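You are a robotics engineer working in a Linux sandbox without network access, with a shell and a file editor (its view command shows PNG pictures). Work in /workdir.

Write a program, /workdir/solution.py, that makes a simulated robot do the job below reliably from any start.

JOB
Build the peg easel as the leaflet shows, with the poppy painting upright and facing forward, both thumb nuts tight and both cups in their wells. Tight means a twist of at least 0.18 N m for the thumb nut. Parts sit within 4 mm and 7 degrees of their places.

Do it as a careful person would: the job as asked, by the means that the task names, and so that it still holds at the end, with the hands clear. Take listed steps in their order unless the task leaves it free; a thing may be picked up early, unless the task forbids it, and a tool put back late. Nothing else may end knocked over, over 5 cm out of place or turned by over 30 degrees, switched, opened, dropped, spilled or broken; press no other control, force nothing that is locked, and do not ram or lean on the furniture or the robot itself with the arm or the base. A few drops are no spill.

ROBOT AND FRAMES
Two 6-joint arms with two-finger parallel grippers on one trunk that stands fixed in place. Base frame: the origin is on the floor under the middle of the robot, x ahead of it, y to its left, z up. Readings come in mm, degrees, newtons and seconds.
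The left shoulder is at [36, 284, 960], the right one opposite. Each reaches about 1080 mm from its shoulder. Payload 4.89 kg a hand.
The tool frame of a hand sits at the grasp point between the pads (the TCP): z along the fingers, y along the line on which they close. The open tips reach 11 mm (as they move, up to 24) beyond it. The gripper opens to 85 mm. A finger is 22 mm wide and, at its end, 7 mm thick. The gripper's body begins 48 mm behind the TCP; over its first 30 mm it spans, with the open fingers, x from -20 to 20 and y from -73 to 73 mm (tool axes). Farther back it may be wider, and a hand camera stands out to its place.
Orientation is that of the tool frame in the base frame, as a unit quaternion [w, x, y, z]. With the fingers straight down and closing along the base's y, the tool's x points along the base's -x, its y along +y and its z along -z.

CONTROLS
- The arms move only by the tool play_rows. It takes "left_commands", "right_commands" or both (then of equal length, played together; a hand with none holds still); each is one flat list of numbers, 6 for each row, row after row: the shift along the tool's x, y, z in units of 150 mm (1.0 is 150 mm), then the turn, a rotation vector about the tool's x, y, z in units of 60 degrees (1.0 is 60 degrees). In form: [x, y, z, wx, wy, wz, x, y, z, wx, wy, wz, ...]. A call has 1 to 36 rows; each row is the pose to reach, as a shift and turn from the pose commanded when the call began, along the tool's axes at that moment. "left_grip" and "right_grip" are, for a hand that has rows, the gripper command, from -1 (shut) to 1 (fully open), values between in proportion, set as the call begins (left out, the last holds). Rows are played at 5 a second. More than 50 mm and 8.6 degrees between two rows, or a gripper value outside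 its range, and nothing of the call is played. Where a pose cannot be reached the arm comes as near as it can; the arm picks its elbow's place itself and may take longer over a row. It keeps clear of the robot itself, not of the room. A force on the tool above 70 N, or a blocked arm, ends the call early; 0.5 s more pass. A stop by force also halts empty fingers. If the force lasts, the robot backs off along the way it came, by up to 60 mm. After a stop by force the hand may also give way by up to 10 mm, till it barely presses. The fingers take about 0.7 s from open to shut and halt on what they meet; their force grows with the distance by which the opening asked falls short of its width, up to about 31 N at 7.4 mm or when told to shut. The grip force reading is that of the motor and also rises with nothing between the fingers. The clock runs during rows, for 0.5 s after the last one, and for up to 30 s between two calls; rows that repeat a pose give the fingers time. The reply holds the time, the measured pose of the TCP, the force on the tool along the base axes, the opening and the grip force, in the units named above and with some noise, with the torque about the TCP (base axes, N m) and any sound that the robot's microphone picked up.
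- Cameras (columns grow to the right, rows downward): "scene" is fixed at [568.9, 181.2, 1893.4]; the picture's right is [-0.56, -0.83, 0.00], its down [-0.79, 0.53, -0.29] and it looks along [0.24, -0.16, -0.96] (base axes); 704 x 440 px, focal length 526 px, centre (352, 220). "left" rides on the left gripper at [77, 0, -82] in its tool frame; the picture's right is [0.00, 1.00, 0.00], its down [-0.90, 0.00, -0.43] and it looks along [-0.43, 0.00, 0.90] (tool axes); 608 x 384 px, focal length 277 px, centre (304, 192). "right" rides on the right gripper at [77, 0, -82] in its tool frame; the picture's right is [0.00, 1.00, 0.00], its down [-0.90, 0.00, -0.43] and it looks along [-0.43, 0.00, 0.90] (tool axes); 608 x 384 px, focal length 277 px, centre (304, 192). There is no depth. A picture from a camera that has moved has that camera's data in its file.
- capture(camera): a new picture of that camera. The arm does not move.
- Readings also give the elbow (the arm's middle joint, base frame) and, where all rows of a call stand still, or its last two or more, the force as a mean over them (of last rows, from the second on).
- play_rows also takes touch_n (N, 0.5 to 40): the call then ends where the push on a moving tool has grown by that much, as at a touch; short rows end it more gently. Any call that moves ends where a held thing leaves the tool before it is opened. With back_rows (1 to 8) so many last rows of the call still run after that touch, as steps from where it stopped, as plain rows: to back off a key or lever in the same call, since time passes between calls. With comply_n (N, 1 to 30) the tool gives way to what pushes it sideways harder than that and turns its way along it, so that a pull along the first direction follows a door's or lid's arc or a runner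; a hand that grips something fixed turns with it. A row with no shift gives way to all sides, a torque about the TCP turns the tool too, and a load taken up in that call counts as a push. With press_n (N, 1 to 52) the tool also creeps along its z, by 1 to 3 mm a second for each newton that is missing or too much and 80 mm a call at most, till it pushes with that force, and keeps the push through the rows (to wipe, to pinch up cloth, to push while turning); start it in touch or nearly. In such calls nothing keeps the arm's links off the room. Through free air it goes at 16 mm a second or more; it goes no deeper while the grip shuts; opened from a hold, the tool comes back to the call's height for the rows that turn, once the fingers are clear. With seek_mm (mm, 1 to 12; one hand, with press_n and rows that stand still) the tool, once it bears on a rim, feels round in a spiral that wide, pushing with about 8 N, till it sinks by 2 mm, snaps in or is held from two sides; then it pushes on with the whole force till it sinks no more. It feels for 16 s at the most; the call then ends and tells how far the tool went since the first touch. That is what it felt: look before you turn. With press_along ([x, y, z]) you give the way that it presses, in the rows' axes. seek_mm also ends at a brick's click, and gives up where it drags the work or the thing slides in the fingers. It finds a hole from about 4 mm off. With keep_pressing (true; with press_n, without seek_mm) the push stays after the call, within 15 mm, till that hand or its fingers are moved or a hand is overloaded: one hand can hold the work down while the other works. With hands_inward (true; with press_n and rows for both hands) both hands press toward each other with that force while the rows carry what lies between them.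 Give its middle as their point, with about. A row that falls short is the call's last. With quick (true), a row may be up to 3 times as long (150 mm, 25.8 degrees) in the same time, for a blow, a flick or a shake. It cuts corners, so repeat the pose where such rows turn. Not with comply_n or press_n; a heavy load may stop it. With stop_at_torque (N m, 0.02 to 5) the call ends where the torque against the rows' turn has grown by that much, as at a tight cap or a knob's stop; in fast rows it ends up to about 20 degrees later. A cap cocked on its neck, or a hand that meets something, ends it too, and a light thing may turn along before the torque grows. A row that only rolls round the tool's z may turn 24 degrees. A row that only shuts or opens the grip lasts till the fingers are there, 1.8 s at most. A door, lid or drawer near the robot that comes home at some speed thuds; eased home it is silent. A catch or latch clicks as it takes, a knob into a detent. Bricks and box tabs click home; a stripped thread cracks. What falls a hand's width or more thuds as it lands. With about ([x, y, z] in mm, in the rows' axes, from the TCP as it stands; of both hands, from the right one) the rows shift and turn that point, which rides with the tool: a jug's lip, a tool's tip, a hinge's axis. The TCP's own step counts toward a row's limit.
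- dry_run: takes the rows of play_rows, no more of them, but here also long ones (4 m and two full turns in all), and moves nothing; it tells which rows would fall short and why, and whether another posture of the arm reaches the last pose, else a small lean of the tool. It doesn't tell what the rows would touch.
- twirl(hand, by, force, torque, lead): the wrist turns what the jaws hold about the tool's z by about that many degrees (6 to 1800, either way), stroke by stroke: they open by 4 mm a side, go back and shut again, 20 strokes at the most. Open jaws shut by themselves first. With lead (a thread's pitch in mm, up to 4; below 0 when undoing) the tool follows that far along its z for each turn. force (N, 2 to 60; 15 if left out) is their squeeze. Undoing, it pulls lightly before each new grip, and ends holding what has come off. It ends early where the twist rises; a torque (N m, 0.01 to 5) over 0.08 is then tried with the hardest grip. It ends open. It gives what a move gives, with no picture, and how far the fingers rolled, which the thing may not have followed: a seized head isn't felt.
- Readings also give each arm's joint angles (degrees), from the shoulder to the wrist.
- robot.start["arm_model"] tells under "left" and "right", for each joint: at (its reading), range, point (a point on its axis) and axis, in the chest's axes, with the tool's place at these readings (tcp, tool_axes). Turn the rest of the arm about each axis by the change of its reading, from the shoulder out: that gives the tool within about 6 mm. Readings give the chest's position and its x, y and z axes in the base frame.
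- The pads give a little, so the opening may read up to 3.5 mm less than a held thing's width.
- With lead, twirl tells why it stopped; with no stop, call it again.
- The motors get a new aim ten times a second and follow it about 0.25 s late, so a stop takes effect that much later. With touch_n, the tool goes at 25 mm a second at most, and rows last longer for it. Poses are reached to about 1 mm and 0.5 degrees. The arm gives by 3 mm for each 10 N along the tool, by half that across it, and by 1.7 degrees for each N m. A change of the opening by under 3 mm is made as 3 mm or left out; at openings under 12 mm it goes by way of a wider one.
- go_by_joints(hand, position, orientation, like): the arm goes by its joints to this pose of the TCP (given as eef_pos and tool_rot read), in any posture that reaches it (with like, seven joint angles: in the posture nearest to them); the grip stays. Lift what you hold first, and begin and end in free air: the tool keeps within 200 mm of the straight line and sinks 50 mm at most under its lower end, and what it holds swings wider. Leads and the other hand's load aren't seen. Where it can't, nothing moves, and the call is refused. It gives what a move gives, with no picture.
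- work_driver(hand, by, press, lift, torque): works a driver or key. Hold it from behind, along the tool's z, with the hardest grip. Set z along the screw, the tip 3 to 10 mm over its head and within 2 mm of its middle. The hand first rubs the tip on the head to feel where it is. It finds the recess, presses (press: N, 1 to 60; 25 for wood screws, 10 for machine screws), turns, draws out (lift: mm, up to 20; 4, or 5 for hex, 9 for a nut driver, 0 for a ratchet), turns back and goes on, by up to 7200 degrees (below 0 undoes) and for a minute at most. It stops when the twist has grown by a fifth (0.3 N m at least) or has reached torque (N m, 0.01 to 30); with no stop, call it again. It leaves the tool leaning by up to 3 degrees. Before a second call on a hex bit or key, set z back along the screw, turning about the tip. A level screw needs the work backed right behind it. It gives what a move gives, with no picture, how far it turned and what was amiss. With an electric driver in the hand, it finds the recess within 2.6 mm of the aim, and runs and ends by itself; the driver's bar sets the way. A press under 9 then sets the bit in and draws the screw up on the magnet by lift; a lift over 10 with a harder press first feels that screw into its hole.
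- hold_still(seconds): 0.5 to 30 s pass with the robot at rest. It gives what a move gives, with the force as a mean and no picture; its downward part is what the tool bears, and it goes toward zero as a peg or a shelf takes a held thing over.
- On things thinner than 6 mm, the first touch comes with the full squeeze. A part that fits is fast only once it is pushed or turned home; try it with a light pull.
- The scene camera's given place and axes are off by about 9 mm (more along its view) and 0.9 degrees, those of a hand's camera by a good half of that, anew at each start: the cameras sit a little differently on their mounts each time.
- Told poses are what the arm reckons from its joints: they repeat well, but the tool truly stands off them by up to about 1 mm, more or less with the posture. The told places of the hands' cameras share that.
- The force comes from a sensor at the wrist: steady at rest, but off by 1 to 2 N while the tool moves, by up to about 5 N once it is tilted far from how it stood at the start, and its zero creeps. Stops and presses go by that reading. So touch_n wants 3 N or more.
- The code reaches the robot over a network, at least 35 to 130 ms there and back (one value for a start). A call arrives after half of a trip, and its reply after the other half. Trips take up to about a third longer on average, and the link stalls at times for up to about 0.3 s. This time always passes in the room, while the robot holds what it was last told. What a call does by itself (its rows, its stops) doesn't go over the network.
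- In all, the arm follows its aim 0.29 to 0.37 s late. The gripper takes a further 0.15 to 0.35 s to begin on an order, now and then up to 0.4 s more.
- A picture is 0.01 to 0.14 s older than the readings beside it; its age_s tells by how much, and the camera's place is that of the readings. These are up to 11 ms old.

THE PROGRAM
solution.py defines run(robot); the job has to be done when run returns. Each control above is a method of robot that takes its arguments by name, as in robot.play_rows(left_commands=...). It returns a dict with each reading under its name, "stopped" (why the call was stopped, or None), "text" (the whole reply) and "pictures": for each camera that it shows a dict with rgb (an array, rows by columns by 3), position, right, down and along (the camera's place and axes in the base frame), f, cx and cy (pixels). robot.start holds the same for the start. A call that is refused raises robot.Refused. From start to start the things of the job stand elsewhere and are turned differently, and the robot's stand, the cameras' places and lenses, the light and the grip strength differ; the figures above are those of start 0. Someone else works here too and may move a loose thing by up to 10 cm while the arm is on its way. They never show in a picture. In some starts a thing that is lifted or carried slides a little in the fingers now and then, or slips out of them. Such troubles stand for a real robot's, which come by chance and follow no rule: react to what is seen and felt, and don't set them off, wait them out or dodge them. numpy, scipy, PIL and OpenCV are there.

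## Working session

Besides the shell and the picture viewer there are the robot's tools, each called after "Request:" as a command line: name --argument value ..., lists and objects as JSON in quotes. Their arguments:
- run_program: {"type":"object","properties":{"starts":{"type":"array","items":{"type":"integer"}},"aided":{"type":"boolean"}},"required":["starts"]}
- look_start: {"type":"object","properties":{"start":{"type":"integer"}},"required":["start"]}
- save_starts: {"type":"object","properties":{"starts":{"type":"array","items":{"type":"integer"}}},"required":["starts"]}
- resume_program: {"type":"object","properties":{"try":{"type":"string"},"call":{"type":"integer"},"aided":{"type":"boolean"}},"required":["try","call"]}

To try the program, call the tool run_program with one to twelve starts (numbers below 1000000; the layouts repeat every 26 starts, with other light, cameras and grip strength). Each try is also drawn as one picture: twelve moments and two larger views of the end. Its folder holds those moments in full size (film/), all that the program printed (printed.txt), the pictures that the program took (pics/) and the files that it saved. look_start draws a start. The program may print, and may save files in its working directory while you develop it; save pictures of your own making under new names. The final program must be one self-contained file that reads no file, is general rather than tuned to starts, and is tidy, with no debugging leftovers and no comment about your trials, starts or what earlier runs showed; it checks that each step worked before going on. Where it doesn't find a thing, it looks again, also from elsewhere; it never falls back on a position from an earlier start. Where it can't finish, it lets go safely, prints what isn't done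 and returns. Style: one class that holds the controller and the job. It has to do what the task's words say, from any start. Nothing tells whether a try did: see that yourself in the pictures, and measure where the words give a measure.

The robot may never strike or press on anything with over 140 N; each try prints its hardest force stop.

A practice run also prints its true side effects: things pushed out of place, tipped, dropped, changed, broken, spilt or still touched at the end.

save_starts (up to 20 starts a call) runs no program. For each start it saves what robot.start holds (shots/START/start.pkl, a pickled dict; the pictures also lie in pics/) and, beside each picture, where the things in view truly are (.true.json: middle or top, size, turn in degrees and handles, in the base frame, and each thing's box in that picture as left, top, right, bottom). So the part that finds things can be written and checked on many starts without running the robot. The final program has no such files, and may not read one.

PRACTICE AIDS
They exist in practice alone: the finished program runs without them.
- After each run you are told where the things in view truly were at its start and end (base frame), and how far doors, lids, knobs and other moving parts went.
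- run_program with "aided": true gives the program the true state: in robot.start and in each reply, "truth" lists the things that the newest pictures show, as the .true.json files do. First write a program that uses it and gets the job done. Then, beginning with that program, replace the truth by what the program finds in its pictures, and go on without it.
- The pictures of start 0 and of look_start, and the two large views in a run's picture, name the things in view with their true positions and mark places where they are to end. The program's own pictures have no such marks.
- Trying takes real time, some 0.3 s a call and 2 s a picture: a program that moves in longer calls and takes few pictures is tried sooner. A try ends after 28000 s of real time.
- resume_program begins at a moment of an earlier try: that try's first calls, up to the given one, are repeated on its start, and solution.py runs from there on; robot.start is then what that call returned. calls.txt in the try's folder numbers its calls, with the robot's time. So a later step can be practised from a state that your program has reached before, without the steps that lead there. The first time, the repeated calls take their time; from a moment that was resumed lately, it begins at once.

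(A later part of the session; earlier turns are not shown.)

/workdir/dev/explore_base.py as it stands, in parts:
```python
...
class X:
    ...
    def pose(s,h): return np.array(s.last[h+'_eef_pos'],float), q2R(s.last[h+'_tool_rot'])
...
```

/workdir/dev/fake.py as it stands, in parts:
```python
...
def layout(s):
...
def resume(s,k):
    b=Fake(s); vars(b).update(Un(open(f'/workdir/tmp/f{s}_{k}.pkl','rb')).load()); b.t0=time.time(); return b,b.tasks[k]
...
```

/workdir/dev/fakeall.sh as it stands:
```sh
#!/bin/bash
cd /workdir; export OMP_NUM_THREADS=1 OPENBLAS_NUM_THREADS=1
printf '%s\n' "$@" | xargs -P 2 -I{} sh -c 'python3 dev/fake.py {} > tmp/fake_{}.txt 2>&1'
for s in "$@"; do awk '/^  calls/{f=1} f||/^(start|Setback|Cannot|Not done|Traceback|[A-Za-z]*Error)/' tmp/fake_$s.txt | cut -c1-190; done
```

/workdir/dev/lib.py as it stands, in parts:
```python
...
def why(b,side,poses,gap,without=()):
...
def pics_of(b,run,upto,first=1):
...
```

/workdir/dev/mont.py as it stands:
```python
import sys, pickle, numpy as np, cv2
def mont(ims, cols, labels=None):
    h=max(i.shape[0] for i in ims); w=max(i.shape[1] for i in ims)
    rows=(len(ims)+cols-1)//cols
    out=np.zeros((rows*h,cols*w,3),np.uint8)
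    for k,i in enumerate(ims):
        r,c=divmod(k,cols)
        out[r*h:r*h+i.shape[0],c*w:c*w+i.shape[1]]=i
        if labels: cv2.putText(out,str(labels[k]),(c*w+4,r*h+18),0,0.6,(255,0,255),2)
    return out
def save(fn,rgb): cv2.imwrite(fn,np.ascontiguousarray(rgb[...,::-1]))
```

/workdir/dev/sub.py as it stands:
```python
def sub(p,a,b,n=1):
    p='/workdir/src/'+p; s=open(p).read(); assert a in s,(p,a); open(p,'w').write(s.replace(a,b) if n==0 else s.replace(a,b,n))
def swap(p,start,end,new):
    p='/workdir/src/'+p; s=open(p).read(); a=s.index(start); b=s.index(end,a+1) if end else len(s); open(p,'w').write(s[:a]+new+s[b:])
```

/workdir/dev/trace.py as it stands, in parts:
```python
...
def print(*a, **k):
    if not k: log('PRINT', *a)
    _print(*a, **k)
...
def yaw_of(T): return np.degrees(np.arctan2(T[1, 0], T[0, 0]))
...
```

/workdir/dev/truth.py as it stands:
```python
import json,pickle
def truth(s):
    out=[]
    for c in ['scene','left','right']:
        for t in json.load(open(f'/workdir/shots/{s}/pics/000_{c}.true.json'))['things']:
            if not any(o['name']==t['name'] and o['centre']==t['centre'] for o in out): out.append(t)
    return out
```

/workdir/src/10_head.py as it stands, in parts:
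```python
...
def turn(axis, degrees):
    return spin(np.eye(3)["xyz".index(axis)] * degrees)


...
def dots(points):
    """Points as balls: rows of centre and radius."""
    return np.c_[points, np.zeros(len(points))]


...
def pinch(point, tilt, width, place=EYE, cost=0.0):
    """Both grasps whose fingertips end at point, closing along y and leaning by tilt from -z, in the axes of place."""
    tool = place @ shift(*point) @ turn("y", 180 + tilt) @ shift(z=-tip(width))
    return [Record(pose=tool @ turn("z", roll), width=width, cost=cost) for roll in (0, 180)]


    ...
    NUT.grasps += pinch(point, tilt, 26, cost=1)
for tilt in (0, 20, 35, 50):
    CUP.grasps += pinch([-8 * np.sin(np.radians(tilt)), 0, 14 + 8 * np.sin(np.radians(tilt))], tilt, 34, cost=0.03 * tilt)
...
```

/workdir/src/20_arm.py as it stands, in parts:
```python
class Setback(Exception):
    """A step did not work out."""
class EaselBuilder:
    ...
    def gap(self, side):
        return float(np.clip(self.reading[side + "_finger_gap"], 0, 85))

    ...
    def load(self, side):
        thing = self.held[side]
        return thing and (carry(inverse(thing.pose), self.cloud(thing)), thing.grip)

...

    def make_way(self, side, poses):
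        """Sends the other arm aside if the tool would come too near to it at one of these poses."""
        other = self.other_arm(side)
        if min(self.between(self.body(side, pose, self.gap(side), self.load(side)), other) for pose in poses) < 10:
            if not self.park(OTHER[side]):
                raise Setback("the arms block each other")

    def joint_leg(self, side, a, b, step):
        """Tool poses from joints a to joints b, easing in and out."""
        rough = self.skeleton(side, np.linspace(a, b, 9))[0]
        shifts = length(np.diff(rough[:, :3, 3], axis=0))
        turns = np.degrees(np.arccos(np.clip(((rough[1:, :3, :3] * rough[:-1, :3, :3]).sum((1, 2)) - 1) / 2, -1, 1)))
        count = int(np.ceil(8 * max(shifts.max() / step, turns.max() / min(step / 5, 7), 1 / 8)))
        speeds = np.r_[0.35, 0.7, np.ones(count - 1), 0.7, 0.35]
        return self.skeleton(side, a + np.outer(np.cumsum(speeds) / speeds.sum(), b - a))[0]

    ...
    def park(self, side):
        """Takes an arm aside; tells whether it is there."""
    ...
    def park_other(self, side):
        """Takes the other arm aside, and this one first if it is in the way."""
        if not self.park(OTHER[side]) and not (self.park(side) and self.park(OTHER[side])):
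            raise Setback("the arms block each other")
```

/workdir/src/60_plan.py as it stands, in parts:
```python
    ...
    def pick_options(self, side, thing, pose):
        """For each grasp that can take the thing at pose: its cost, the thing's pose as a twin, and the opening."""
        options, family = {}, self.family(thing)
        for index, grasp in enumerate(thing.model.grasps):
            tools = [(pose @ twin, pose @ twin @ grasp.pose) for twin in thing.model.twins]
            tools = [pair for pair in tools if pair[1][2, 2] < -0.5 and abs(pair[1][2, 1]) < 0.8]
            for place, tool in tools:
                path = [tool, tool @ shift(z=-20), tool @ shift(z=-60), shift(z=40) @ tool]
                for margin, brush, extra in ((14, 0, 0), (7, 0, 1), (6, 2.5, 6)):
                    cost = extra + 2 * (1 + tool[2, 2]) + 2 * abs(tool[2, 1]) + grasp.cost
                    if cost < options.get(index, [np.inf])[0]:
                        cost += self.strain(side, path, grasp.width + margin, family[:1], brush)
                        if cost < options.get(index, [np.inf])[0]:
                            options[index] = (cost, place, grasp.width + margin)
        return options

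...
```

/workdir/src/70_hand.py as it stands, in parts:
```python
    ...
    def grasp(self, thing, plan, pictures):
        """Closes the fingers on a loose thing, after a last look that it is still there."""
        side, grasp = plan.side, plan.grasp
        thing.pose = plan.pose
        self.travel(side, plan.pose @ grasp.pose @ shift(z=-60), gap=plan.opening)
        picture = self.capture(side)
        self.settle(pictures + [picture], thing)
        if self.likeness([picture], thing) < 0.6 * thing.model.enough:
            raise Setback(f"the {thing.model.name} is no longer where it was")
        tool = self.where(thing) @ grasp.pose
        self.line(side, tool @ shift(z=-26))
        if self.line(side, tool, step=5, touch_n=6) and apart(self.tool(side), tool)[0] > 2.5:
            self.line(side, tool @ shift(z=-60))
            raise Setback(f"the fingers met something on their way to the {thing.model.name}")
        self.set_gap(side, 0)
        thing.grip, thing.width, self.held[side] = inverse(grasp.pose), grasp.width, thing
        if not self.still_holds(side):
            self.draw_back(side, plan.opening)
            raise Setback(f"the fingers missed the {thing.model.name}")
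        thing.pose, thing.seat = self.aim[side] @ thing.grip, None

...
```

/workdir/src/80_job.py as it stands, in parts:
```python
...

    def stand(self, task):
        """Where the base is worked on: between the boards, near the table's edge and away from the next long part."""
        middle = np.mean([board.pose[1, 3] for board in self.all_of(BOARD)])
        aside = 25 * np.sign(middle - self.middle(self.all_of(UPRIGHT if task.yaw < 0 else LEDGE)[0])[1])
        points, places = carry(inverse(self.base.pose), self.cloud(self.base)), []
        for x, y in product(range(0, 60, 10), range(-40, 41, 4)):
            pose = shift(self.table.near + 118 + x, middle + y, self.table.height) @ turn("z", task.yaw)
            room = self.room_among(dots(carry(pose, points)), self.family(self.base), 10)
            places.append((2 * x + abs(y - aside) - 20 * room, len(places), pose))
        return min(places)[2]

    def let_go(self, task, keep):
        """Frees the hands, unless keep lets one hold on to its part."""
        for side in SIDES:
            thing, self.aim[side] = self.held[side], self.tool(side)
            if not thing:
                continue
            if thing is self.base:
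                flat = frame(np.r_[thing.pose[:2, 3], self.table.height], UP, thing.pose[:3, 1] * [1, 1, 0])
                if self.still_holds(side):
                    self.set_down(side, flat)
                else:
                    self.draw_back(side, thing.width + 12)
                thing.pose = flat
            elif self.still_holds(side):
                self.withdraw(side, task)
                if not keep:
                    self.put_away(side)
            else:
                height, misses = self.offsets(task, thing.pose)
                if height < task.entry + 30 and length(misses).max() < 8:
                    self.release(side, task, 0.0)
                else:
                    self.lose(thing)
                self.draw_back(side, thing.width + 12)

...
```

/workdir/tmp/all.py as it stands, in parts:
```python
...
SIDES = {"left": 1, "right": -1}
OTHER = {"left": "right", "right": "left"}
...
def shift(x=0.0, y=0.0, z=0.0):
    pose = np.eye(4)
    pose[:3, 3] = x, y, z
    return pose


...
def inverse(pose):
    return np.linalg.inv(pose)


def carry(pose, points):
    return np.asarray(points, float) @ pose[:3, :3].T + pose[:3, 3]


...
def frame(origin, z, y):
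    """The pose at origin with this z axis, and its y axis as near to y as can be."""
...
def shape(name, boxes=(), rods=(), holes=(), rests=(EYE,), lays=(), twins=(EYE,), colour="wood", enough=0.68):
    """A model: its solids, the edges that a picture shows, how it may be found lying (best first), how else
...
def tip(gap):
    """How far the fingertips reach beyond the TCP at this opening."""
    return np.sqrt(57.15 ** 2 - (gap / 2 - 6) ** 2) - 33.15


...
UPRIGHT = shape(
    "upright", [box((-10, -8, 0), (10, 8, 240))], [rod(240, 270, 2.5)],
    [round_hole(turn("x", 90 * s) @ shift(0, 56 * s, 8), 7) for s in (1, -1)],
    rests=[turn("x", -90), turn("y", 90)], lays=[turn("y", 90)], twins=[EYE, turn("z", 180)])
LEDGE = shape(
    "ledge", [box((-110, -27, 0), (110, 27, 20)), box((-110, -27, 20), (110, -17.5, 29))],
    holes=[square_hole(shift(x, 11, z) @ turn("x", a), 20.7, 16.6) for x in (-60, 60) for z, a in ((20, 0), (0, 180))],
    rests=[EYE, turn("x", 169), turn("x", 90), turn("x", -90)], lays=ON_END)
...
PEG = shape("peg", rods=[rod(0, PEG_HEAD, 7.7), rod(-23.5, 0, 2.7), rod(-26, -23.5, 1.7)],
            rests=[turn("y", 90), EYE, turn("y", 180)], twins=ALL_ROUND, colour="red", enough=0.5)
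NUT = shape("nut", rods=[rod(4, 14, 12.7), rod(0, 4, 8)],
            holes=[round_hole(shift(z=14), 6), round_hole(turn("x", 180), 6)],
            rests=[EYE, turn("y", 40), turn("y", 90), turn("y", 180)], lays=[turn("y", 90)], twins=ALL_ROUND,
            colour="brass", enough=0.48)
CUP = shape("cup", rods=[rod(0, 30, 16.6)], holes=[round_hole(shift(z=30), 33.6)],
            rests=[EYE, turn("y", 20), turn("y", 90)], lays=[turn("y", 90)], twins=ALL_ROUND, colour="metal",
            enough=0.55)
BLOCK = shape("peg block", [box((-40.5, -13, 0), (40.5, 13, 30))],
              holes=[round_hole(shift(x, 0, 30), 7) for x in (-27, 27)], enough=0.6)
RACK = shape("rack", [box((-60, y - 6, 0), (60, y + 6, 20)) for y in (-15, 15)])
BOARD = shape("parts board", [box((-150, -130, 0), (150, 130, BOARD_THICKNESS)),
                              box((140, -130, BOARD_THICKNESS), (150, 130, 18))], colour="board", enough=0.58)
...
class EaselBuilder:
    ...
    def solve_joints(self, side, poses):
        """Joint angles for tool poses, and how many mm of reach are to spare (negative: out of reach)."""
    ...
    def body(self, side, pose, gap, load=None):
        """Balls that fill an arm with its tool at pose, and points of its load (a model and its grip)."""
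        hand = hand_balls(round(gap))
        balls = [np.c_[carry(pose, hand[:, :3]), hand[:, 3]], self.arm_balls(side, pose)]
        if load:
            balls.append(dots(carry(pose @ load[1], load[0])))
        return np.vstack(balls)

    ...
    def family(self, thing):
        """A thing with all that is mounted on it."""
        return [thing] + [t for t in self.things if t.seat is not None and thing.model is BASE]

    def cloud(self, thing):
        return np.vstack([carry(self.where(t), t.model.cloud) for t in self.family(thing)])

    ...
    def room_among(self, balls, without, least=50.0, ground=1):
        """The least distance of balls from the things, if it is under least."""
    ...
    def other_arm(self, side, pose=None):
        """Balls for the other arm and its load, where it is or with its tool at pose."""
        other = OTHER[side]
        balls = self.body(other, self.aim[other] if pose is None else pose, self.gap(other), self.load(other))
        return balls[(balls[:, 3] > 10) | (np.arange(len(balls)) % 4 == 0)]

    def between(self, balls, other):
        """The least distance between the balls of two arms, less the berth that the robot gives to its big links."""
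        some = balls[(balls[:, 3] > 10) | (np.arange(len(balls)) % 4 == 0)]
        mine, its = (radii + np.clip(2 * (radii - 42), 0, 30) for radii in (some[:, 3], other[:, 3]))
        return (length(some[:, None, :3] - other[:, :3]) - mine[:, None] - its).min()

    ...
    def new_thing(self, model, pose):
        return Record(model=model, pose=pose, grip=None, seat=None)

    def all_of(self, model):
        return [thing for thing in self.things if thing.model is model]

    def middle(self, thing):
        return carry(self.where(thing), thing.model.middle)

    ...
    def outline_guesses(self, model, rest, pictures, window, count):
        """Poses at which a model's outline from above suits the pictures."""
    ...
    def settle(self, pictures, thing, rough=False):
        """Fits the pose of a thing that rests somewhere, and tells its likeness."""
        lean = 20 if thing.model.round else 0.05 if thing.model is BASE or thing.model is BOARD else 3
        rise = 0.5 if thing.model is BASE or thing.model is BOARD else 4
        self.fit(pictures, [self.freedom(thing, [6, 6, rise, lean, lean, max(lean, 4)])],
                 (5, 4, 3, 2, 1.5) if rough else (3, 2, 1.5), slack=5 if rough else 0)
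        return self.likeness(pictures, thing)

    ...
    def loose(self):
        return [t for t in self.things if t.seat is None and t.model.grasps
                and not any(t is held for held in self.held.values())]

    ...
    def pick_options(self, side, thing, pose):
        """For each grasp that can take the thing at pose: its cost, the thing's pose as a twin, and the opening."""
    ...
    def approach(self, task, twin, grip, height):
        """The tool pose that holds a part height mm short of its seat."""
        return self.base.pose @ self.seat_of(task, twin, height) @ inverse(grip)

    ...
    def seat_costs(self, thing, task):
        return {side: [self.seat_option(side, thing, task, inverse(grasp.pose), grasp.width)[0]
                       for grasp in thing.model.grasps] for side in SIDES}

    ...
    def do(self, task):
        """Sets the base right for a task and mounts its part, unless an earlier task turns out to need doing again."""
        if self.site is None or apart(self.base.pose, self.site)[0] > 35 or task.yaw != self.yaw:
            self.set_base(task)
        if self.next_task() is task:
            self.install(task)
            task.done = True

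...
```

```bash
cd /workdir; export OMP_NUM_THREADS=1 OPENBLAS_NUM_THREADS=1; cat > tmp/a.py <<'E'
import sys
sys.argv=['x']; __name__='x'; exec(open('/workdir/dev/fake.py').read())
for s in (12,16,18):
    b,task=resume(s,11); b.snap=lambda:0; b.doubt=0
    t=[t for t in b.loose() if t.model is CUP][0]
    print(s,b.base.pose[:3,3],(b.base.pose@task.seat)[:3,3],b.middle(t),t.pose[:3,2],b.seat_costs(t,task))
    for side in SIDES: print(side,{k:round(v[0],1) for k,v in b.pick_options(side,t,t.pose).items()})
    for side in SIDES:
      for gi,g in enumerate(CUP.grasps[::2]):
        R=[]
        for gg in CUP.grasps[2*gi:2*gi+2]:
          for tw in CUP.twins:
            path=[b.approach(task,tw,inverse(gg.pose),h) for h in (0,17,35)]; r=why(b,side,[path[0]@shift(z=-45)]+path,44,[t])
            R.append(r if isinstance(r,str) else r+(path[0][:3,2],))
        ok=[r for r in R if not isinstance(r,str)]
        print('  ',side,gi,len(ok),max(ok,key=lambda r:r[0]) if ok else '')
print([(s,layout(s)[1],round(np.mean([p[1,3] for m,p in layout(s)[0] if m is BOARD]))) for s in range(26)])
E
python3 tmp/a.py | sed 's/np.float64//g; s/array//g'
```

```text
12 [ 828.   -118.11  740.  ] [906.5  -73.11 760.  ] [815. 162. 761.] [0. 0. 1.] {'left': [inf, inf, inf, inf, inf, inf, inf, inf], 'right': [inf, inf, inf, inf, inf, inf, inf, inf]}
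left {0: (0.4), 1: (0.4), 2: (1.3), 3: (1.0), 4: (2.0), 5: (1.7), 6: (2.7), 7: (2.5)}
right {4: (2.4), 5: (2.1), 6: (3.1), 7: (2.6)}
   left 0 0 
   left 1 10 ((-6.7), 'ledge', 1, ([  0.,  56., -73.]), (18.0), ([ 0.24, -0.24, -0.94]))
   left 2 14 ((-6.7), 'ledge', 1, ([  0.,  56., -73.]), (18.0), ([-0.  , -0.57, -0.82]))
   left 3 16 ((-9.5), 'ledge', 1, ([  0.,  56., -73.]), (18.0), ([-0.  , -0.77, -0.64]))
   right 0 0 
   right 1 23 ((-23.1), 'nut', 1, ([  16., -124., -242.]), (52.0), ([-0.09,  0.33, -0.94]))
   right 2 23 ((-16.0), 'holder', 1, ([  27., -122., -242.]), (52.0), ([-0.15,  0.55, -0.82]))
   right 3 21 ((-9.9), 'ledge', 1, ([  0., -56., -73.]), (18.0), ([ 0.  ,  0.77, -0.64]))
16 [ 828.   -107.57  740.  ] [906.5  -62.57 760.  ] [805. 170. 761.] [0. 0. 1.] {'left': [inf, inf, inf, inf, inf, inf, inf, inf], 'right': [inf, inf, inf, inf, inf, inf, inf, inf]}
left {0: (0.4), 1: (0.4), 2: (1.3), 3: (1.0), 4: (1.9), 5: (1.7), 6: (2.7), 7: (2.5)}
right {4: (2.4), 5: (2.0), 6: (3.0), 7: (2.6)}
   left 0 0 
   left 1 11 ((-6.7), 'ledge', 1, ([  0.,  56., -73.]), (18.0), ([ 0.24, -0.24, -0.94]))
   left 2 17 ((-6.7), 'ledge', 1, ([  0.,  56., -73.]), (18.0), ([-0.  , -0.57, -0.82]))
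   left 3 16 ((-9.5), 'ledge', 1, ([  0.,  56., -73.]), (18.0), ([-0.  , -0.77, -0.64]))
   right 0 0 
   right 1 23 ((-23.1), 'nut', 1, ([  14., -124., -242.]), (52.0), ([-0.09,  0.33, -0.94]))
   right 2 23 ((-15.5), 'holder', 1, ([  26., -122., -242.]), (52.0), ([-0.15,  0.55, -0.82]))
   right 3 21 ((-9.9), 'ledge', 1, ([ -0., -56., -73.]), (18.0), ([ 0.  ,  0.77, -0.64]))
18 [ 828. -106.  740.] [906.5 -61.  760. ] [764. 165. 761.] [0. 0. 1.] {'left': [inf, inf, inf, inf, inf, inf, inf, inf], 'right': [inf, inf, inf, inf, inf, inf, inf, inf]}
left {0: (0.3), 1: (0.3), 2: (1.2), 3: (1.0), 4: (1.9), 5: (1.7), 6: (2.7), 7: (2.5)}
right {2: (1.9), 3: (1.7), 4: (2.2), 5: (1.8), 6: (3.0), 7: (2.5)}
   left 0 0 
   left 1 13 ((-6.7), 'ledge', 1, ([  0.,  56., -73.]), (18.0), ([ 0.24, -0.24, -0.94]))
   left 2 17 ((-6.7), 'ledge', 1, ([  0.,  56., -73.]), (18.0), ([-0.  , -0.57, -0.82]))
   left 3 16 ((-9.5), 'ledge', 1, ([  0.,  56., -73.]), (18.0), ([-0.  , -0.77, -0.64]))
   right 0 0 
   right 1 23 ((-23.1), 'nut', 1, ([  14., -124., -242.]), (52.0), ([-0.09,  0.33, -0.94]))
   right 2 23 ((-15.3), 'holder', 1, ([  26., -122., -242.]), (52.0), ([-0.15,  0.55, -0.82]))
   right 3 21 ((-9.9), 'ledge', 1, ([  0., -56., -73.]), (18.0), ([ 0.  ,  0.77, -0.64]))
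[(0, 660, -24), (1, 610, -124), (2, 610, -130), (3, 610, -31), (4, 660, 18), (5, 610, -77), (6, 610, -30), (7, 660, 74), (8, 610, -124), (9, 610, -73), (10, 660, -21), (11, 610, -28), (12, 710, -130), (13, 610, 71), (14, 660, -29), (15, 610, -126), (16, 710, -124), (17, 610, -80), (18, 710, -130), (19, 660, -27), (20, 610, 20), (21, 660, 27), (22, 610, -77), (23, 610, 70), (24, 660, -27), (25, 610, -28)]
```

```bash
cd /workdir; export OMP_NUM_THREADS=1 OPENBLAS_NUM_THREADS=1; sed -i 's/^for tilt in (0, 20, 35, 50):/for tilt in (0, 9, 20, 35, 50):/' src/10_head.py; grep -n -B6 -A4 "arms block" tmp/fake_19.txt | cut -c1-200;  cat > tmp/a.py <<'E'
import sys
sys.argv=['x']; __name__='x'; exec(open('/workdir/dev/fake.py').read())
for s in (12,16,18):
    b,task=resume(s,11); b.snap=lambda:0; b.doubt=0
    t=[t for t in b.loose() if t.model is CUP][0]
    print(s,b.seat_costs(t,task))
    b.do(task)
E
python3 tmp/a.py | sed 's/np.float64//g; s/array//g'
```

```text
1-start 19
2-  [6 1s] grasp right base 2.9 open 62 z [ 0.  0. -1.]  2
3-  [25 1s] base at [778.   -42.68] -90 near 660
4-  [30 3s] grasp left upright 2.0 open 34 z [ 0.    0.95 -0.31]  2
5:Setback: the arms block each other.
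6-  [34 4s] !RECOVER
7-  [48 5s] grasp left upright 2.0 open 34 z [ 0.    0.95 -0.31]  2
8-  [81 8s] done upright calls 39 pics 13 rows 229 held 51 off 0 [['0.8@186'], ['0.8@191', '1.0@191'], ['0.0@199']]
9-  [87 9s] grasp left upright 2.0 open 34 z [ 0.    0.95 -0.31]  2
12 {'left': [inf, inf, inf, inf, inf, inf, inf, inf, inf, inf], 'right': [inf, inf, inf, inf, inf, inf, inf, inf, inf, inf]}Traceback (most recent call last):
  File "/workdir/tmp/a.py", line 7, in <module>
    b.do(task)
    ~~~~^^^^^^
  File "/workdir/tmp/all.py", line 1947, in do
    self.install(task)
    ~~~~~~~~~~~~^^^^^^
  File "<string>", line 87, in install
  File "/workdir/tmp/all.py", line 1831, in install
    side = self.bring(task)
  File "/workdir/tmp/all.py", line 1732, in bring
    side = next((s for s in SIDES if self.held[s]), None) or self.fetch(task)
                                                             ~~~~~~~~~~^^^^^^
  File "/workdir/tmp/all.py", line 1570, in fetch
    raise Setback(f"no grasp can take the {thing.model.name}")
x.Setback: no grasp can take the cup
```

```bash
cd /workdir; export OMP_NUM_THREADS=1 OPENBLAS_NUM_THREADS=1; cat > tmp/a.py <<'E'
import sys
sys.argv=['x']; __name__='x'; exec(open('/workdir/dev/fake.py').read())
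b,task=resume(12,11); b.snap=lambda:0; b.doubt=0
t=[t for t in b.loose() if t.model is CUP][0]
seat=b.base.pose@task.seat
for side in SIDES:
  for lx in (0,5,10,15,20):
    row=[]
    for ly in (0,10,20,30):
      best=None
      for roll in range(0,360,15):
        z=np.array([np.sin(np.radians(lx)),-SIDES[side]*np.sin(np.radians(ly)),0]); z[2]=-np.sqrt(1-z@z)
        tool=frame(carry(seat,[0,0,16])-z*tip(34),z,[np.cos(np.radians(roll)),np.sin(np.radians(roll)),0])
        r=why(b,side,[tool@shift(z=-45),tool,shift(z=17)@tool,shift(z=35)@tool],44,[t])
        if not isinstance(r,str) and (best is None or r[0]>best[0]): best=(r[0],r[1],roll,round(tool[2,1],2),b.solve_joints(side,shift(z=35)@tool)[1].round())
      row.append(best)
    print(side,lx,row)
E
python3 tmp/a.py | sed 's/np.float64//g; s/array//g'
```

```text
left 0 [None, None, None, None]
left 5 [None, None, None, ((-4.9), 'ledge', 30, (-0.15), (20.0))]
left 10 [None, None, ((-2.6), 'ledge', 45, (-0.11), (21.0)), ((-4.6), 'ledge', 45, (-0.2), (39.0))]
left 15 [None, ((-20.5), 'rail', 30, (0.13), (19.0)), ((-9.0), 'ledge', 60, (-0.15), (40.0)), ((-6.1), 'base', 60, (-0.26), (57.0))]
left 20 [((-53.9), 'rail', 0, (0.34), (13.0)), ((-28.8), 'holder', 0, (0.34), (36.0)), ((-13.2), 'upright', 90, (-0.32), (57.0)), ((-11.4), 'ledge', 60, (-0.22), (73.0))]
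right 0 [None, ((-31.4), 'rail', 0, (0.0), (18.0)), ((-47.7), 'nut', 0, (0.0), (34.0)), ((-34.2), 'holder', 0, (0.0), (47.0))]
right 5 [((-33.8), 'rail', 0, (0.09), (23.0)), ((-41.0), 'rail', 0, (0.09), (40.0)), ((-54.8), 'rail', 0, (0.08), (56.0)), ((-36.5), 'holder', 0, (0.08), (70.0))]
right 10 [((-46.2), 'rail', 0, (0.17), (44.0)), ((-53.4), 'rail', 0, (0.17), (62.0)), ((-58.0), 'rail', 0, (0.16), (78.0)), ((-39.7), 'holder', 0, (0.15), (91.0))]
right 15 [((-57.4), 'rail', 0, (0.26), (65.0)), ((-52.8), 'nut', 0, (0.25), (82.0)), ((-45.6), 'nut', 0, (0.24), (98.0)), ((-46.0), 'painting', 0, (0.22), (111.0))]
right 20 [((-54.3), 'rail', 0, (0.34), (84.0)), ((-59.4), 'rail', 0, (0.34), (102.0)), ((-58.2), 'rail', 0, (0.32), (117.0)), ((-45.4), 'holder', 0, (0.29), (129.0))]
```

```bash
cd /workdir; export OMP_NUM_THREADS=1 OPENBLAS_NUM_THREADS=1; cat > tmp/e.py <<'E'
exec(open('/workdir/dev/sub.py').read())
swap('10_head.py','for tilt in (0, 9, 20, 35, 50):','\n\n# ---','''for tilt in (0, 20, 35, 50, 62, 70):
    sin = np.sin(np.radians(tilt))
    CUP.grasps += pinch([-8 * sin, 0, 14 + 8 * sin], tilt, 34, cost=0.03 * tilt)
''')
sub('60_plan.py','pair[1][2, 2] < -0.5','pair[1][2, 2] < (-0.3 if thing.model is CUP else -0.5)')
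E
python3 tmp/e.py; cat > tmp/a.py <<'E'
import sys
sys.argv=['x']; __name__='x'; exec(open('/workdir/dev/fake.py').read())
for s in (12,16,18):
    b,task=resume(s,11); b.snap=lambda:0; b.doubt=0
    t=[t for t in b.loose() if t.model is CUP][0]
    print(s,b.seat_costs(t,task))
    b.do(task)
b,task=resume(19,0); b.snap=lambda:0; b.doubt=0
import traceback
try: b.do(task)
except Setback: traceback.print_exc(); print(b.aim, b.between(b.body('left',b.aim['left'],34),b.other_arm('left')))
E
python3 tmp/a.py 2>&1| sed 's/np.float64//g; s/array//g'
```

```text
12 {'left': [inf, inf, inf, inf, inf, inf, inf, inf, inf, inf, inf, inf], 'right': [inf, inf, inf, inf, inf, inf, inf, inf, inf, inf, inf, inf]}
Traceback (most recent call last):
  File "/workdir/tmp/a.py", line 7, in <module>
    b.do(task)
    ~~~~^^^^^^
  File "/workdir/tmp/all.py", line 1948, in do
    self.install(task)
    ~~~~~~~~~~~~^^^^^^
  File "<string>", line 87, in install
  File "/workdir/tmp/all.py", line 1832, in install
    side = self.bring(task)
  File "/workdir/tmp/all.py", line 1733, in bring
    side = next((s for s in SIDES if self.held[s]), None) or self.fetch(task)
                                                             ~~~~~~~~~~^^^^^^
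  File "/workdir/tmp/all.py", line 1571, in fetch
    raise Setback(f"no grasp can take the {thing.model.name}")
x.Setback: no grasp can take the cup
```

```bash
cd /workdir; export OMP_NUM_THREADS=1 OPENBLAS_NUM_THREADS=1; cat > tmp/a.py <<'E'
import sys
sys.argv=['x']; __name__='x'; exec(open('/workdir/dev/fake.py').read())
b,task=resume(12,11); b.snap=lambda:0; b.doubt=0
t=[t for t in b.loose() if t.model is CUP][0]
side='left'
for gi,g in enumerate(CUP.grasps):
    if gi<6: continue
    for tw in CUP.twins:
            path=[b.approach(task,tw,inverse(g.pose),h) for h in (0,17,35)]; r=why(b,side,[path[0]@shift(z=-45)]+path,44,[t])
            if path[0][1,2]<-.65 and abs(path[0][0,2])<.5: print(gi,path[0][:3,2],path[0][:3,0],r)
E
python3 tmp/a.py 2>&1| sed 's/np.float64//g; s/array//g'
```

```text
6 [-0.   -0.77 -0.64] [-0.   -0.64  0.77] ((-9.5), 'ledge', 1, ([  0.,  56., -73.]), (18.0))
6 [ 0.2  -0.74 -0.64] [ 0.17 -0.62  0.77] ((-24.0), 'ledge', 1, ([ -0.,  56., -73.]), (18.0))
6 [ 0.38 -0.66 -0.64] [ 0.32 -0.56  0.77] ((-21.7), 'ledge', 1, ([  0.,  56., -73.]), (18.0))
6 [-0.38 -0.66 -0.64] [-0.32 -0.56  0.77] reach [-99. -99. -99. -99.] [ 9. 86.  0. 63. 44. 59.]
6 [-0.2  -0.74 -0.64] [-0.17 -0.62  0.77] reach [-99. -99. -99. -99.] [ 8. 88.  0. 80. 40. 80.]
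7 [-0.   -0.77 -0.64] [ 0.    0.64 -0.77] ((-9.5), 'ledge', 1, ([  0., -56., -73.]), (18.0))
7 [ 0.2  -0.74 -0.64] [-0.17  0.62 -0.77] ((-24.0), 'ledge', 1, ([  0., -56., -73.]), (18.0))
7 [ 0.38 -0.66 -0.64] [-0.32  0.56 -0.77] ((-21.7), 'ledge', 1, ([  0., -56., -73.]), (18.0))
7 [-0.38 -0.66 -0.64] [ 0.32  0.56 -0.77] reach [-99. -99. -99. -99.] [   9.   86.    0.   63.   44. -121.]
7 [-0.2  -0.74 -0.64] [ 0.17  0.62 -0.77] reach [-99. -99. -99. -99.] [   8.   88.    0.   80.   40. -100.]
8 [-0.   -0.88 -0.47] [-0.   -0.47  0.88] ((-6.9), 'ledge', 2, ([  0.,  51., -52.]), (18.0))
8 [ 0.23 -0.85 -0.47] [ 0.12 -0.45  0.88] ((-22.2), 'ledge', 2, ([  0.,  56., -73.]), (18.0))
8 [ 0.44 -0.76 -0.47] [ 0.23 -0.41  0.88] ((-23.8), 'ledge', 2, ([  0.,  51., -52.]), (18.0))
8 [-0.44 -0.76 -0.47] [-0.23 -0.41  0.88] reach [-99. -99. -99. -99.] [ 7. 88.  0. 53. 35. 48.]
8 [-0.23 -0.85 -0.47] [-0.12 -0.45  0.88] reach [-99. -99. -99. -99.] [ 6. 90.  0. 74. 29. 72.]
9 [-0.   -0.88 -0.47] [-0.    0.47 -0.88] ((-32.0), 'parts board', 1, ([ 84.,   7., -98.]), (23.0))
9 [ 0.23 -0.85 -0.47] [-0.12  0.45 -0.88] ((-32.0), 'parts board', 1, ([ 84.,   7., -98.]), (23.0))
9 [ 0.44 -0.76 -0.47] [-0.23  0.41 -0.88] ((-32.0), 'parts board', 1, ([ 84.,   7., -98.]), (23.0))
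9 [-0.44 -0.76 -0.47] [ 0.23  0.41 -0.88] reach [-99. -99. -99. -99.] [   7.   88.    0.   53.   35. -132.]
9 [-0.23 -0.85 -0.47] [ 0.12  0.45 -0.88] reach [-99. -99. -99. -99.] [   6.   90.    0.   74.   29. -108.]
10 [-0.   -0.94 -0.34] [-0.   -0.34  0.94] reach [-99. -99. -99. -99.] [  5.  79.  39. 131.  21. 104.]
10 [ 0.24 -0.91 -0.34] [ 0.09 -0.33  0.94] ((-109.2), 'parts board', 1, ([ -99.,   76., -242.]), (52.0))
10 [ 0.47 -0.81 -0.34] [ 0.17 -0.3   0.94] ((-176.7), 'table', 1, ([-117.,   45., -242.]), (52.0))
10 [-0.47 -0.81 -0.34] [-0.17 -0.3   0.94] reach [-99. -99. -99. -99.] [ 6. 90.  0. 42. 30. 38.]
10 [-0.24 -0.91 -0.34] [-0.09 -0.33  0.94] reach [-99. -99. -99. -99.] [ 5. 92.  0. 67. 22. 63.]
11 [-0.   -0.94 -0.34] [-0.    0.34 -0.94] reach [-99. -99. -99. -99.] [  5.  79.  39. 131.  21. -76.]
11 [ 0.24 -0.91 -0.34] [-0.09  0.33 -0.94] ((-150.3), 'parts board', 1, ([ 84.,   7., -98.]), (23.0))
11 [ 0.47 -0.81 -0.34] [-0.17  0.3  -0.94] ((-176.7), 'table', 1, ([ 117.,  -45., -242.]), (52.0))
11 [-0.47 -0.81 -0.34] [ 0.17  0.3  -0.94] reach [-99. -99. -99. -99.] [   6.   90.    0.   42.   30. -142.]
11 [-0.24 -0.91 -0.34] [ 0.09  0.33 -0.94] reach [-99. -99. -99. -99.] [   5.   92.    0.   67.   22. -117.]
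```

```bash
cd /workdir; export OMP_NUM_THREADS=1 OPENBLAS_NUM_THREADS=1; cat > tmp/e.py <<'E'
exec(open('/workdir/dev/sub.py').read())
sub('10_head.py','for tilt in (0, 20, 35, 50, 62, 70):','for tilt in (0, 10, 20, 35, 50):')
sub('60_plan.py','pair[1][2, 2] < (-0.3 if thing.model is CUP else -0.5)','pair[1][2, 2] < -0.5')
E
python3 tmp/e.py; cat > tmp/a.py <<'E'
import sys
sys.argv=['x']; __name__='x'; exec(open('/workdir/dev/fake.py').read())
b,task=resume(12,11); b.snap=lambda:0; b.doubt=0
t=[t for t in b.loose() if t.model is CUP][0]
b.things=[x for x in b.things if x is not b.tasks[10].part]
pts=carry(inverse(b.base.pose),b.cloud(b.base))
print([(m.model.name,m.pose[:3,3].round(),round(yaw_of(m.pose))) for m in b.all_of(BOARD)])
for x in (828,815,800):
  for y in (-150,-130,-110):
    row=[]
    for yaw in (70,80,90,100,110):
        b.base.pose=shift(x,y,740)@turn('z',yaw)
        c=[min(min(v) for v in b.seat_costs(t,k).values()) for k in b.tasks[10:]]
        row.append(f"{yaw}: {c[0]:.1f} {c[1]:.1f} r{b.room_among(dots(carry(b.base.pose,pts)),b.family(b.base),30):.0f}")
    print(x,y,' | '.join(row))
E
python3 tmp/a.py 2>&1| sed 's/np.float64//g; s/array//g'
```

```text
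[('parts board', ([921., 142., 740.]), 3), ('parts board', ([ 922., -402.,  740.]), 1)]
828 -150 70: 2.2 2.9 r-3 | 80: 2.4 3.8 r6 | 90: 3.0 5.4 r14 | 100: inf 4.7 r11 | 110: inf 3.1 r0
828 -130 70: 2.2 2.9 r10 | 80: 2.5 3.8 r19 | 90: 3.1 5.7 r25 | 100: inf 4.3 r18 | 110: inf 3.1 r10
828 -110 70: 2.2 3.0 r-0 | 80: 2.6 3.9 r4 | 90: 3.1 inf r6 | 100: inf 3.9 r4 | 110: 5.4 3.0 r-0
815 -150 70: 2.2 2.9 r-3 | 80: 2.3 3.7 r6 | 90: 2.9 4.3 r14 | 100: inf 4.1 r12 | 110: inf 3.0 r3
815 -130 70: 2.2 2.9 r11 | 80: 2.3 3.8 r19 | 90: 2.9 4.3 r25 | 100: inf 3.6 r17 | 110: 5.0 3.0 r10
815 -110 70: 2.2 2.9 r-0 | 80: 2.4 3.8 r4 | 90: 3.0 4.4 r5 | 100: 4.9 3.4 r4 | 110: 4.4 2.9 r-0
800 -150 70: 2.1 2.8 r-3 | 80: 2.2 3.4 r6 | 90: 2.6 3.9 r15 | 100: 3.9 3.4 r12 | 110: 4.6 2.9 r8
800 -130 70: 2.1 2.9 r11 | 80: 2.2 3.5 r19 | 90: 2.7 3.9 r24 | 100: 4.1 3.2 r17 | 110: 4.2 2.9 r9
800 -110 70: 2.1 2.9 r0 | 80: 2.2 3.7 r3 | 90: 2.8 4.0 r5 | 100: 4.2 3.1 r3 | 110: 3.9 2.9 r-0
```

```bash
cd /workdir; export OMP_NUM_THREADS=1 OPENBLAS_NUM_THREADS=1; cat > tmp/e.py <<'E'
exec(open('/workdir/dev/sub.py').read())
swap('20_arm.py','    def make_way','    def joint_leg','''    def arm_room(self, side, poses):
        """How far an arm stays from the other one with its tool at these poses."""
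        other = self.other_arm(side)
        return min(self.between(self.body(side, pose, self.gap(side), self.load(side)), other) for pose in poses)

    def make_way(self, side, poses):
        """Sends the other arm aside if this one would come too near to it at one of these poses."""
        if self.arm_room(side, poses) < 10 and not self.park(OTHER[side]) and self.arm_room(side, poses) < 0:
            raise Setback("the arms block each other")

''')
sub('70_hand.py','''        thing.pose = plan.pose
        self.travel''','''        thing.pose = plan.pose
        if self.arm_room(side, [plan.pose @ grasp.pose]) < 90:
            self.park_other(side)
        self.travel''')
swap('80_job.py','    def stand(','    def let_go','''    def stand(self, task):
        """Where the base is worked on: between the boards, near the table's edge and away from the next long part.

        With its front away from the robot, it is turned a little so that the nearer arm gets round to the wells.
        """
        x, y = self.table.near + 118, np.mean([board.pose[1, 3] for board in self.all_of(BOARD)])
        yaw = task.yaw + 1.5 * np.degrees(np.arctan2(y, x)) * (task.yaw > 0)
        aside = 25 * np.sign(y - self.middle(self.all_of(UPRIGHT if task.yaw < 0 else LEDGE)[0])[1])
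        points, places = carry(inverse(self.base.pose), self.cloud(self.base)), []
        for ahead, left in product(range(0, 60, 10), range(-40, 41, 4)):
            pose = shift(x + ahead, y + left, self.table.height) @ turn("z", yaw)
            room = self.room_among(dots(carry(pose, points)), self.family(self.base), 10)
            places.append((2 * ahead + abs(left - aside) - 20 * room, len(places), pose))
        return min(places)[2]

''')
E
python3 tmp/e.py; timeout 560 dev/fakeall.sh 12 18 16 19 2 13 1 7
```

```text
start 12
  calls 671 pics 196 rows 4086 109s 
     grasp right nut 4.2 open 40 z [-0.42  0.   -0.91] DETOUR 3 
     grasp left nut 3.8 open 40 z [-0.71  0.   -0.71] DETOUR 3
start 18
  calls 677 pics 196 rows 4031 107s 
     grasp left peg 10.2 open 19.4 z [-1.  0. -0.] DETOUR 3 
     !HIT left -1.1 286.4 (np.float64(-6.3), 'parts board', 1, array([-8.,  6., 20.]), np.float64(3.5)) set_down 
     !HIT left -1.1 286.3 (np.float64(-6.6), 'parts board', 1, array([-8., 12., 20.]), np.float64(3.5)) set_down 
     grasp left nut 6.8 open 40 z [-0.71  0.   -0.71] DETOUR 3
start 16
  calls 632 pics 186 rows 3812 92s 
     grasp right nut 6.6 open 33 z [-0.42  0.   -0.91] DETOUR 3
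start 19
  calls 637 pics 190 rows 3743 77s 
     !HIT left -1.2 392.9 (np.float64(-1.2), 'peg block', 1, array([  5., -18.,   1.]), np.float64(6.0)) grasp 
     grasp left nut 4.1 open 40 z [-0.42  0.   -0.91] DETOUR 3
start 2
  calls 654 pics 190 rows 3837 78s 
     grasp left peg 5.4 open 58 z [-0.34  0.94 -0.  ] DETOUR 3
start 13
  calls 602 pics 184 rows 3505 63s
start 1
  calls 665 pics 196 rows 3986 92s 
     grasp left peg 5.3 open 58 z [ 0.34  0.94 -0.  ] DETOUR 3 
     grasp left peg 6.4 open 58 z [-0.34  0.94 -0.  ] DETOUR 3
start 7
  calls 601 pics 182 rows 3488 68s
```

```bash
cd /workdir; grep -n "def arm_room\|def push_home\|1.5 \* np.degrees" src/*.py; export OMP_NUM_THREADS=1 OPENBLAS_NUM_THREADS=1; cat > tmp/a.py <<'E'
exec(open('/workdir/dev/lib.py').read())
b,_=load('runs/017_start0/c0084_stock.pkl' if glob.glob('runs/017_start0/c0084_stock.pkl') else sorted(glob.glob('runs/017_start0/c*_stock.pkl'))[0])
blk=b.all_of(BLOCK)[0]; print(b.middle(blk),yaw_of(blk.pose))
P=pics_of(b,'017_start0',28)
b.things=[t for t in b.things if t.model not in (BLOCK,CUP,NUT,PEG,RACK)]
window=((600, -560), (1060, 600))
for n in (5,10):
  G=b.outline_guesses(BLOCK,BLOCK.rests[0],P,window,n)
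  for g in G:
    t=b.new_thing(BLOCK,g); a=b.middle(t).round(); print(a,round(yaw_of(g)),round(b.settle(P,t,True),2),b.middle(t),carry(t.pose,BLOCK.cloud)[:,2].min())
E
python3 tmp/a.py; grep -n -A45 "install cup" runs/017_start0/log.txt | grep -v TRUE | cut -c1-260
```

```text
src/20_arm.py:214:    def arm_room(self, side, poses):
src/75_mount.py:189:    def push_home(self, task):
src/80_job.py:38:        yaw = task.yaw + 1.5 * np.degrees(np.arctan2(y, x)) * (task.yaw > 0)
[940.11 335.08 760.78] -179.9232707637028
[939. 334. 759.] 0 0.54 [935.83 335.1  760.6 ] 745.3492360469883
[939. 334. 759.] 180 0.54 [935.83 335.1  760.6 ] 745.3492360469883
[927. 268. 759.] 0 0.36 [930.17 261.75 752.92] 732.4670275078685
[894. 355. 759.] 132 0.4 [899.19 355.95 757.83] 737.1212538985118
[927. 268. 759.] 180 0.36 [930.17 261.75 752.92] 732.4670275078686
[939. 334. 759.] 0 0.54 [935.83 335.1  760.6 ] 745.3492360469883
[939. 334. 759.] 180 0.54 [935.83 335.1  760.6 ] 745.3492360469883
[927. 268. 759.] 0 0.36 [930.17 261.75 752.92] 732.4670275078685
[894. 355. 759.] 132 0.4 [899.19 355.95 757.83] 737.1212538985118
[927. 268. 759.] 180 0.36 [930.17 261.75 752.92] 732.4670275078686
[960. 334. 759.] 180 0.38 [955.15 335.04 760.45] 744.894682958106
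[894. 355. 759.] -48 0.4 [899.19 355.95 757.83] 737.1212538985113
[960. 334. 759.] 0 0.38 [955.15 335.04 760.45] 744.8946829581057
[888. 340. 759.] -12 0.41 [886.12 335.19 761.05] 745.3524530276137
[888. 337. 759.] 177 0.41 [887.38 335.03 759.27] 741.8488503584442
296:[664] === install cup t 1516.7 real 1720
297-[671] inspect right cup [ 698.78 -347.29  759.01] yaw -179.8 tilt 17.0 like 0.77 3
298-[671] grasp right cup cost 3.5 open 48 tip [-2.74  0.   16.74] z [-0.34  0.   -0.94] x [-0.94  0.    0.34] 
299-[677]     r  {'touch_n': 6} pos [ 697.4 -348.   782.8] F [ 0.6 -0.4  0.8] T [0.03 0.05 0.03] gap 48.5  
300-[678]     r  {'right_grip': -1.0} pos [ 697.2 -348.   783. ] F [0.4 0.1 0.8] T [-0.07  0.01  0.02] gap 34.3  
301-[680]   grip like 0.83 change [-0.52  0.3  -0.45  0.23 -3.38  0.11]
302-[683]   grip like 0.69 change [ 0.05  0.25  0.04  0.16 -0.27  0.07]
303-[687]   grip2 like 0.58 change [-1.65 -0.2   1.35 -0.23  1.88 -0.09]
304-[687]   fit base [-0.01 -0.    0.02  0.01  0.    0.  ] part [ 0.09 -0.05 -0.08 -0.1  -0.03 -0.04] like [0.92 0.87 0.62 0.06] tops [ 0.2  0.2 -0. ] [ 0.2  0.1 -0. ]
305-[698]   grip2 like 0.71 change [ 1.87  0.25 -1.61  0.47 -2.33  0.23]
306-[698]   fit base [ 0.02  0.   -0.04  0.01  0.01 -0.  ] part [-0.06  0.03  0.1   0.09  0.01  0.04] like [0.89 0.75 0.87 0.73 0.2  0.12] tops [ 1.6  0.4 -0. ] [ 0.1 -0.1 -0. ]
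307-[702]   fit base [-0.06 -0.1  -0.05  0.01  0.07 -0.02] part [ 0.14  0.05 -0.3   0.25 -0.14  0.11] like [0.91 0.75 0.87 0.69 0.2  0.17] tops [ 1.9  0.5 -0. ] [ 0.2  0.1 -0. ]
308-[702]   aligned [-0.32 -0.12  0.55 -0.39 -0.1   0.2 ]
309-[703]     r  {'touch_n': 5} pos [856.7 -71.1 800.4] F [-0.2 -1.3 -0.1] T [ 0.15 -0.06  0.03] gap 34.3  
310-[703]   left 3.3
311-[705]   grip2 like 0.65 change [-1.41  0.02  1.62 -0.23 -2.97 -0.12]
312-[705]   fit base [-0.03 -0.    0.01 -0.   -0.    0.  ] part [-0.12  0.24  0.03 -0.32  0.77 -0.16] like [0.85 0.7  0.7  0.12] tops [1.7 0.3 0. ] [ 0.1 -0.   0. ]
313-[705]   entered True 1.1
314-[706]     r  {'touch_n': 6} pos [857.7 -72.5 798.9] F [-0.4 -0.9  3.6] T [0.05 0.02 0.04] gap 34.3  
315-[706]   left -0.2
316-[713]   fit base [-0.59  0.28  0.09  0.12  0.31  0.12] part [ 0.29 -0.07  0.56  0.13 -0.5   0.  ] like [0.89 0.88 0.69 0.86] tops [0. 0. 0.] [-0.  0.  0.]
317-[713] EXAMINED cup like 0.82 height 0.5 miss [0.5] lean 1.0 HOME
320:[713] === install cup t 1598.1 real 1804
321-[721] inspect left cup [702.52 283.27 759.34] yaw -172.8 tilt 19.3 like 0.8 3
322-[721] grasp left cup cost 4.6 open 48 tip [-2.74  0.   16.74] z [-0.34  0.   -0.94] x [-0.94  0.    0.34] 
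323-[727]     l  {'touch_n': 6} pos [699.6 284.2 783.3] F [ 0.7 -0.5  1.3] T [0.08 0.07 0.03] gap 48.5  
324-[728]     l  {'left_grip': -1.0} pos [699.5 284.2 783.4] F [ 0.6 -0.8  1.2] T [0.14 0.08 0.03] gap 33.7  
325-[730]   grip like 0.82 change [-0.45  0.42 -0.43 -0.37 -2.95 -0.13]
326-[733]   grip like 0.58 change [ 0.28  0.69  0.27 -0.37 -0.18 -0.14]
327-[737]   grip2 like 0.58 change [-2.08 -0.28  2.16 -0.46 -1.8  -0.22]
328-[737]   fit base [ 0.06 -0.01  0.04  0.01 -0.01 -0.  ] part [-0.82  0.36  1.46 -0.71 -3.43 -0.38] like [0.83 0.87 0.49 0.22] tops [0. 0. 0.] [ 0.3 -0.2 -0. ]
329-[742]   grip2 like 0.5 change [ 2.95 -0.7  -4.79  0.83  2.72  0.61]
330-[742]   fit base [ 0.06 -0.   -0.01 -0.01  0.01 -0.  ] part [-0.07  0.55 -0.37 -0.45 -3.68 -0.24] like [0.85 0.85 0.87 0.37 0.22 0.42] tops [0. 0. 0.] [ 0.3 -0.2 -0. ]
331-[746]   fit base [ 0.17  0.15  0.22 -0.03 -0.03 -0.01] part [ 0.26  0.05 -0.32 -0.16 -0.4  -0.09] like [0.87 0.83 0.87 0.33 0.23 0.42] tops [0. 0. 0.] [ 0.3 -0.2 -0. ]
332-[746]   aligned [ 0.12  0.14 -0.01  0.5  -0.35 -0.41]
333-[747]     l  {'touch_n': 5} pos [867.7  31.  805.9] F [ 0.3 -1.2  0.8] T [ 0.25  0.   -0.04] gap 33.7 stopped in row 7 (left hand): TOUCH 
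334-[747]   left 9.9
335-[749]   grip2 like 0.71 change [-2.16 -0.8   3.4   0.55 -1.05  0.34]
336-[749]   fit base [-0.14  0.01 -0.02  0.01 -0.01 -0.  ] part [ 1.42  0.1  -2.09  0.16  6.59  0.06] like [0.88 0.79 0.69 0.29] tops [0. 0. 0.] [-0.  0.  0.]
337-[750]     l  {'press_n': 8, 'press_along': [-0.49, 0.03, 0.87]} pos [867.8  31.7 804.5] F [-1.7  0.6  6.2] T [ 0.17  0.04 -0.04] gap 33.7  
338-[753]   grip2 like 0.77 change [-0.02 -0.12  0.    0.1   1.56  0.05]
339-[753]   fit base [ 0.01  0.    0.   -0.    0.01  0.  ] part [ 0.06  0.   -0.07 -0.01  0.23 -0.01] like [0.89 0.82 0.77 0.26] tops [0. 0. 0.] [-0.  0.  0.]
340-[753]   entered False 7.8
341-[757]   grip2 like 0.64 change [-2.34  0.    2.64  0.11 -9.12  0.07]
342-[757]   fit base [ 1.28  0.   -0.01 -0.01  0.01 -0.  ] part [ 0.33  0.01 -0.58 -0.13  3.13 -0.08] like [0.75 0.87 0.71 0.14] tops [0. 0. 0.] [ 0.3 -0.2 -0. ]
343-[762]   grip2 like 0.62 change [ 1.67 -0.23 -2.68  0.53  4.19  0.24]
344-[762]   fit base [0.08 0.   0.04 0.02 0.02 0.  ] part [ 0.08  0.08 -0.6   0.32 -2.11  0.16] like [0.83 0.81 0.87 0.47 0.32 0.26] tops [0. 0. 0.] [ 0.2 -0.1 -0. ]
345-[766]   fit base [-0.81  0.17 -0.1   0.01  0.01 -0.03] part [0.07 0.02 0.45 0.13 2.67 0.06] like [0.75 0.82 0.87 0.5  0.36 0.26] tops [0. 0. 0.] [ 0.3 -0.2 -0. ]
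346-[770]   fit base [0.28 0.05 0.09 0.01 0.04 0.01] part [-0.27  0.03 -0.49  0.1  -4.67  0.06] like [0.75 0.82 0.87 0.47 0.26 0.18] tops [0. 0. 0.] [ 0.3 -0.2 -0. ]
347-[774]   fit base [ 0.19  0.06  0.04  0.   -0.04  0.  ] part [-0.05 -0.05 -0.26  0.13 -2.58  0.08] like [0.84 0.81 0.88 0.43 0.33 0.14] tops [0. 0. 0.] [ 0.3 -0.2 -0. ]
348-[778]   fit base [-0.15 -0.02 -0.18 -0.02 -0.    0.  ] part [0.57 0.26 0.64 0.48 6.42 0.22] like [0.88 0.82 0.87 0.6  0.22 0.25] tops [0. 0. 0.] [ 0.2 -0.1 -0. ]
349-[778]   aligned [-2.87 -0.33 -0.06 -0.74  6.11  0.14]
350-[779]     l  {'touch_n': 5} pos [866.7  29.6 806.1] F [ 0.2 -1.7  0. ] T [ 0.23 -0.03 -0.02] gap 33.7 stopped in row 11 (left hand): TOUCH 
351-[779]   left 9.3
352-[781]   grip2 like 0.66 change [ 0.37  0.03 -0.1  -0.26  3.93 -0.09]
353-[781]   fit base [ 0.01  0.    0.02  0.01 -0.    0.  ] part [-0.25 -0.07  0.25 -0.44 -0.14 -0.21] like [0.89 0.78 0.67 0.33] tops [0. 0. 0.] [-0.  0.  0.]
354-[782]     l  {'press_n': 8, 'press_along': [-0.45, -0.01, 0.9], 'seek_mm': 3} pos [864.5  31.8 799.6] F [ 1.1 -0.8  0.3] T [ 0.16 -0.01 -0.02] gap 33.7 stopped in row 4 (left hand): it sank and bears again, or is held from two sides {'the left tool went si
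355-[784]   grip2 like 0.76 change [ 0.24 -0.06 -0.12 -0.41  6.08 -0.11]
356-[784]   fit base [-0.35 -0.    0.03 -0.06 -0.02  0.02] part [-0.13 -0.05  0.17 -0.07 -0.14 -0.02] like [0.77 0.79 0.75 0.19] tops [0. 0. 0.] [-0.  0.  0.]
357-[784]   entered True 3.3
358-[785]     l  {'touch_n': 6} pos [863.4  28.4 798.8] F [-1.  -1.2  3.8] T [ 0.2  -0.01  0.  ] gap 33.7 stopped in row 10 (left hand): TOUCH 
359-[785]   left 1.3
360-[793]   fit base [-0.11  0.25  0.1  -0.21 -0.09 -0.01] part [ 0.6  -0.1   0.84  0.01 -0.59 -0.  ] like [0.78 0.85 0.73 0.64] tops [0. 0. 0.] [-0.  0.  0.]
361-[793] EXAMINED cup like 0.72 height 0.8 miss [0.6] lean 0.6 HOME
364-[793] review
365-[797]   fit base [ 0.65 -0.65  0.03 -0.12 -0.1   0.  ] part  like [0.93 0.87] tops [ 2.2 -0.4 -0. ] [0.2 0.7 0.7]
```

```bash
cd /workdir; ls runs/017_start0 | grep -E "o07[2-9]|o06[89]"; python3 - <<'E'
import cv2,numpy as np
A=[cv2.imread(f'/workdir/runs/017_start0/{n}') for n in ('o0737_fit.jpg','o0746_fit.jpg','o0702_fit.jpg')]
R=[]
for a in A:
    n=a.shape[1]//1216
    R.append(np.hstack([a[130:730,k*1216+310:k*1216+910] if k<n else np.zeros((600,600,3),np.uint8) for k in range(3)]))
cv2.imwrite('/workdir/tmp/v.png',np.vstack(R))
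E
```

```text
o0680_grip.jpg
o0683_grip.jpg
o0687_fit.jpg
o0698_fit.jpg
o0721_inspect_cup.jpg
o0730_grip.jpg
o0733_grip.jpg
o0737_fit.jpg
o0742_fit.jpg
o0746_fit.jpg
o0749_fit.jpg
o0753_fit.jpg
o0757_fit.jpg
o0762_fit.jpg
o0766_fit.jpg
o0770_fit.jpg
o0774_fit.jpg
o0778_fit.jpg
o0781_fit.jpg
o0784_fit.jpg
o0793_examine.jpg
o0793_fit.jpg
o0797_fit.jpg
o0797_review.jpg
```

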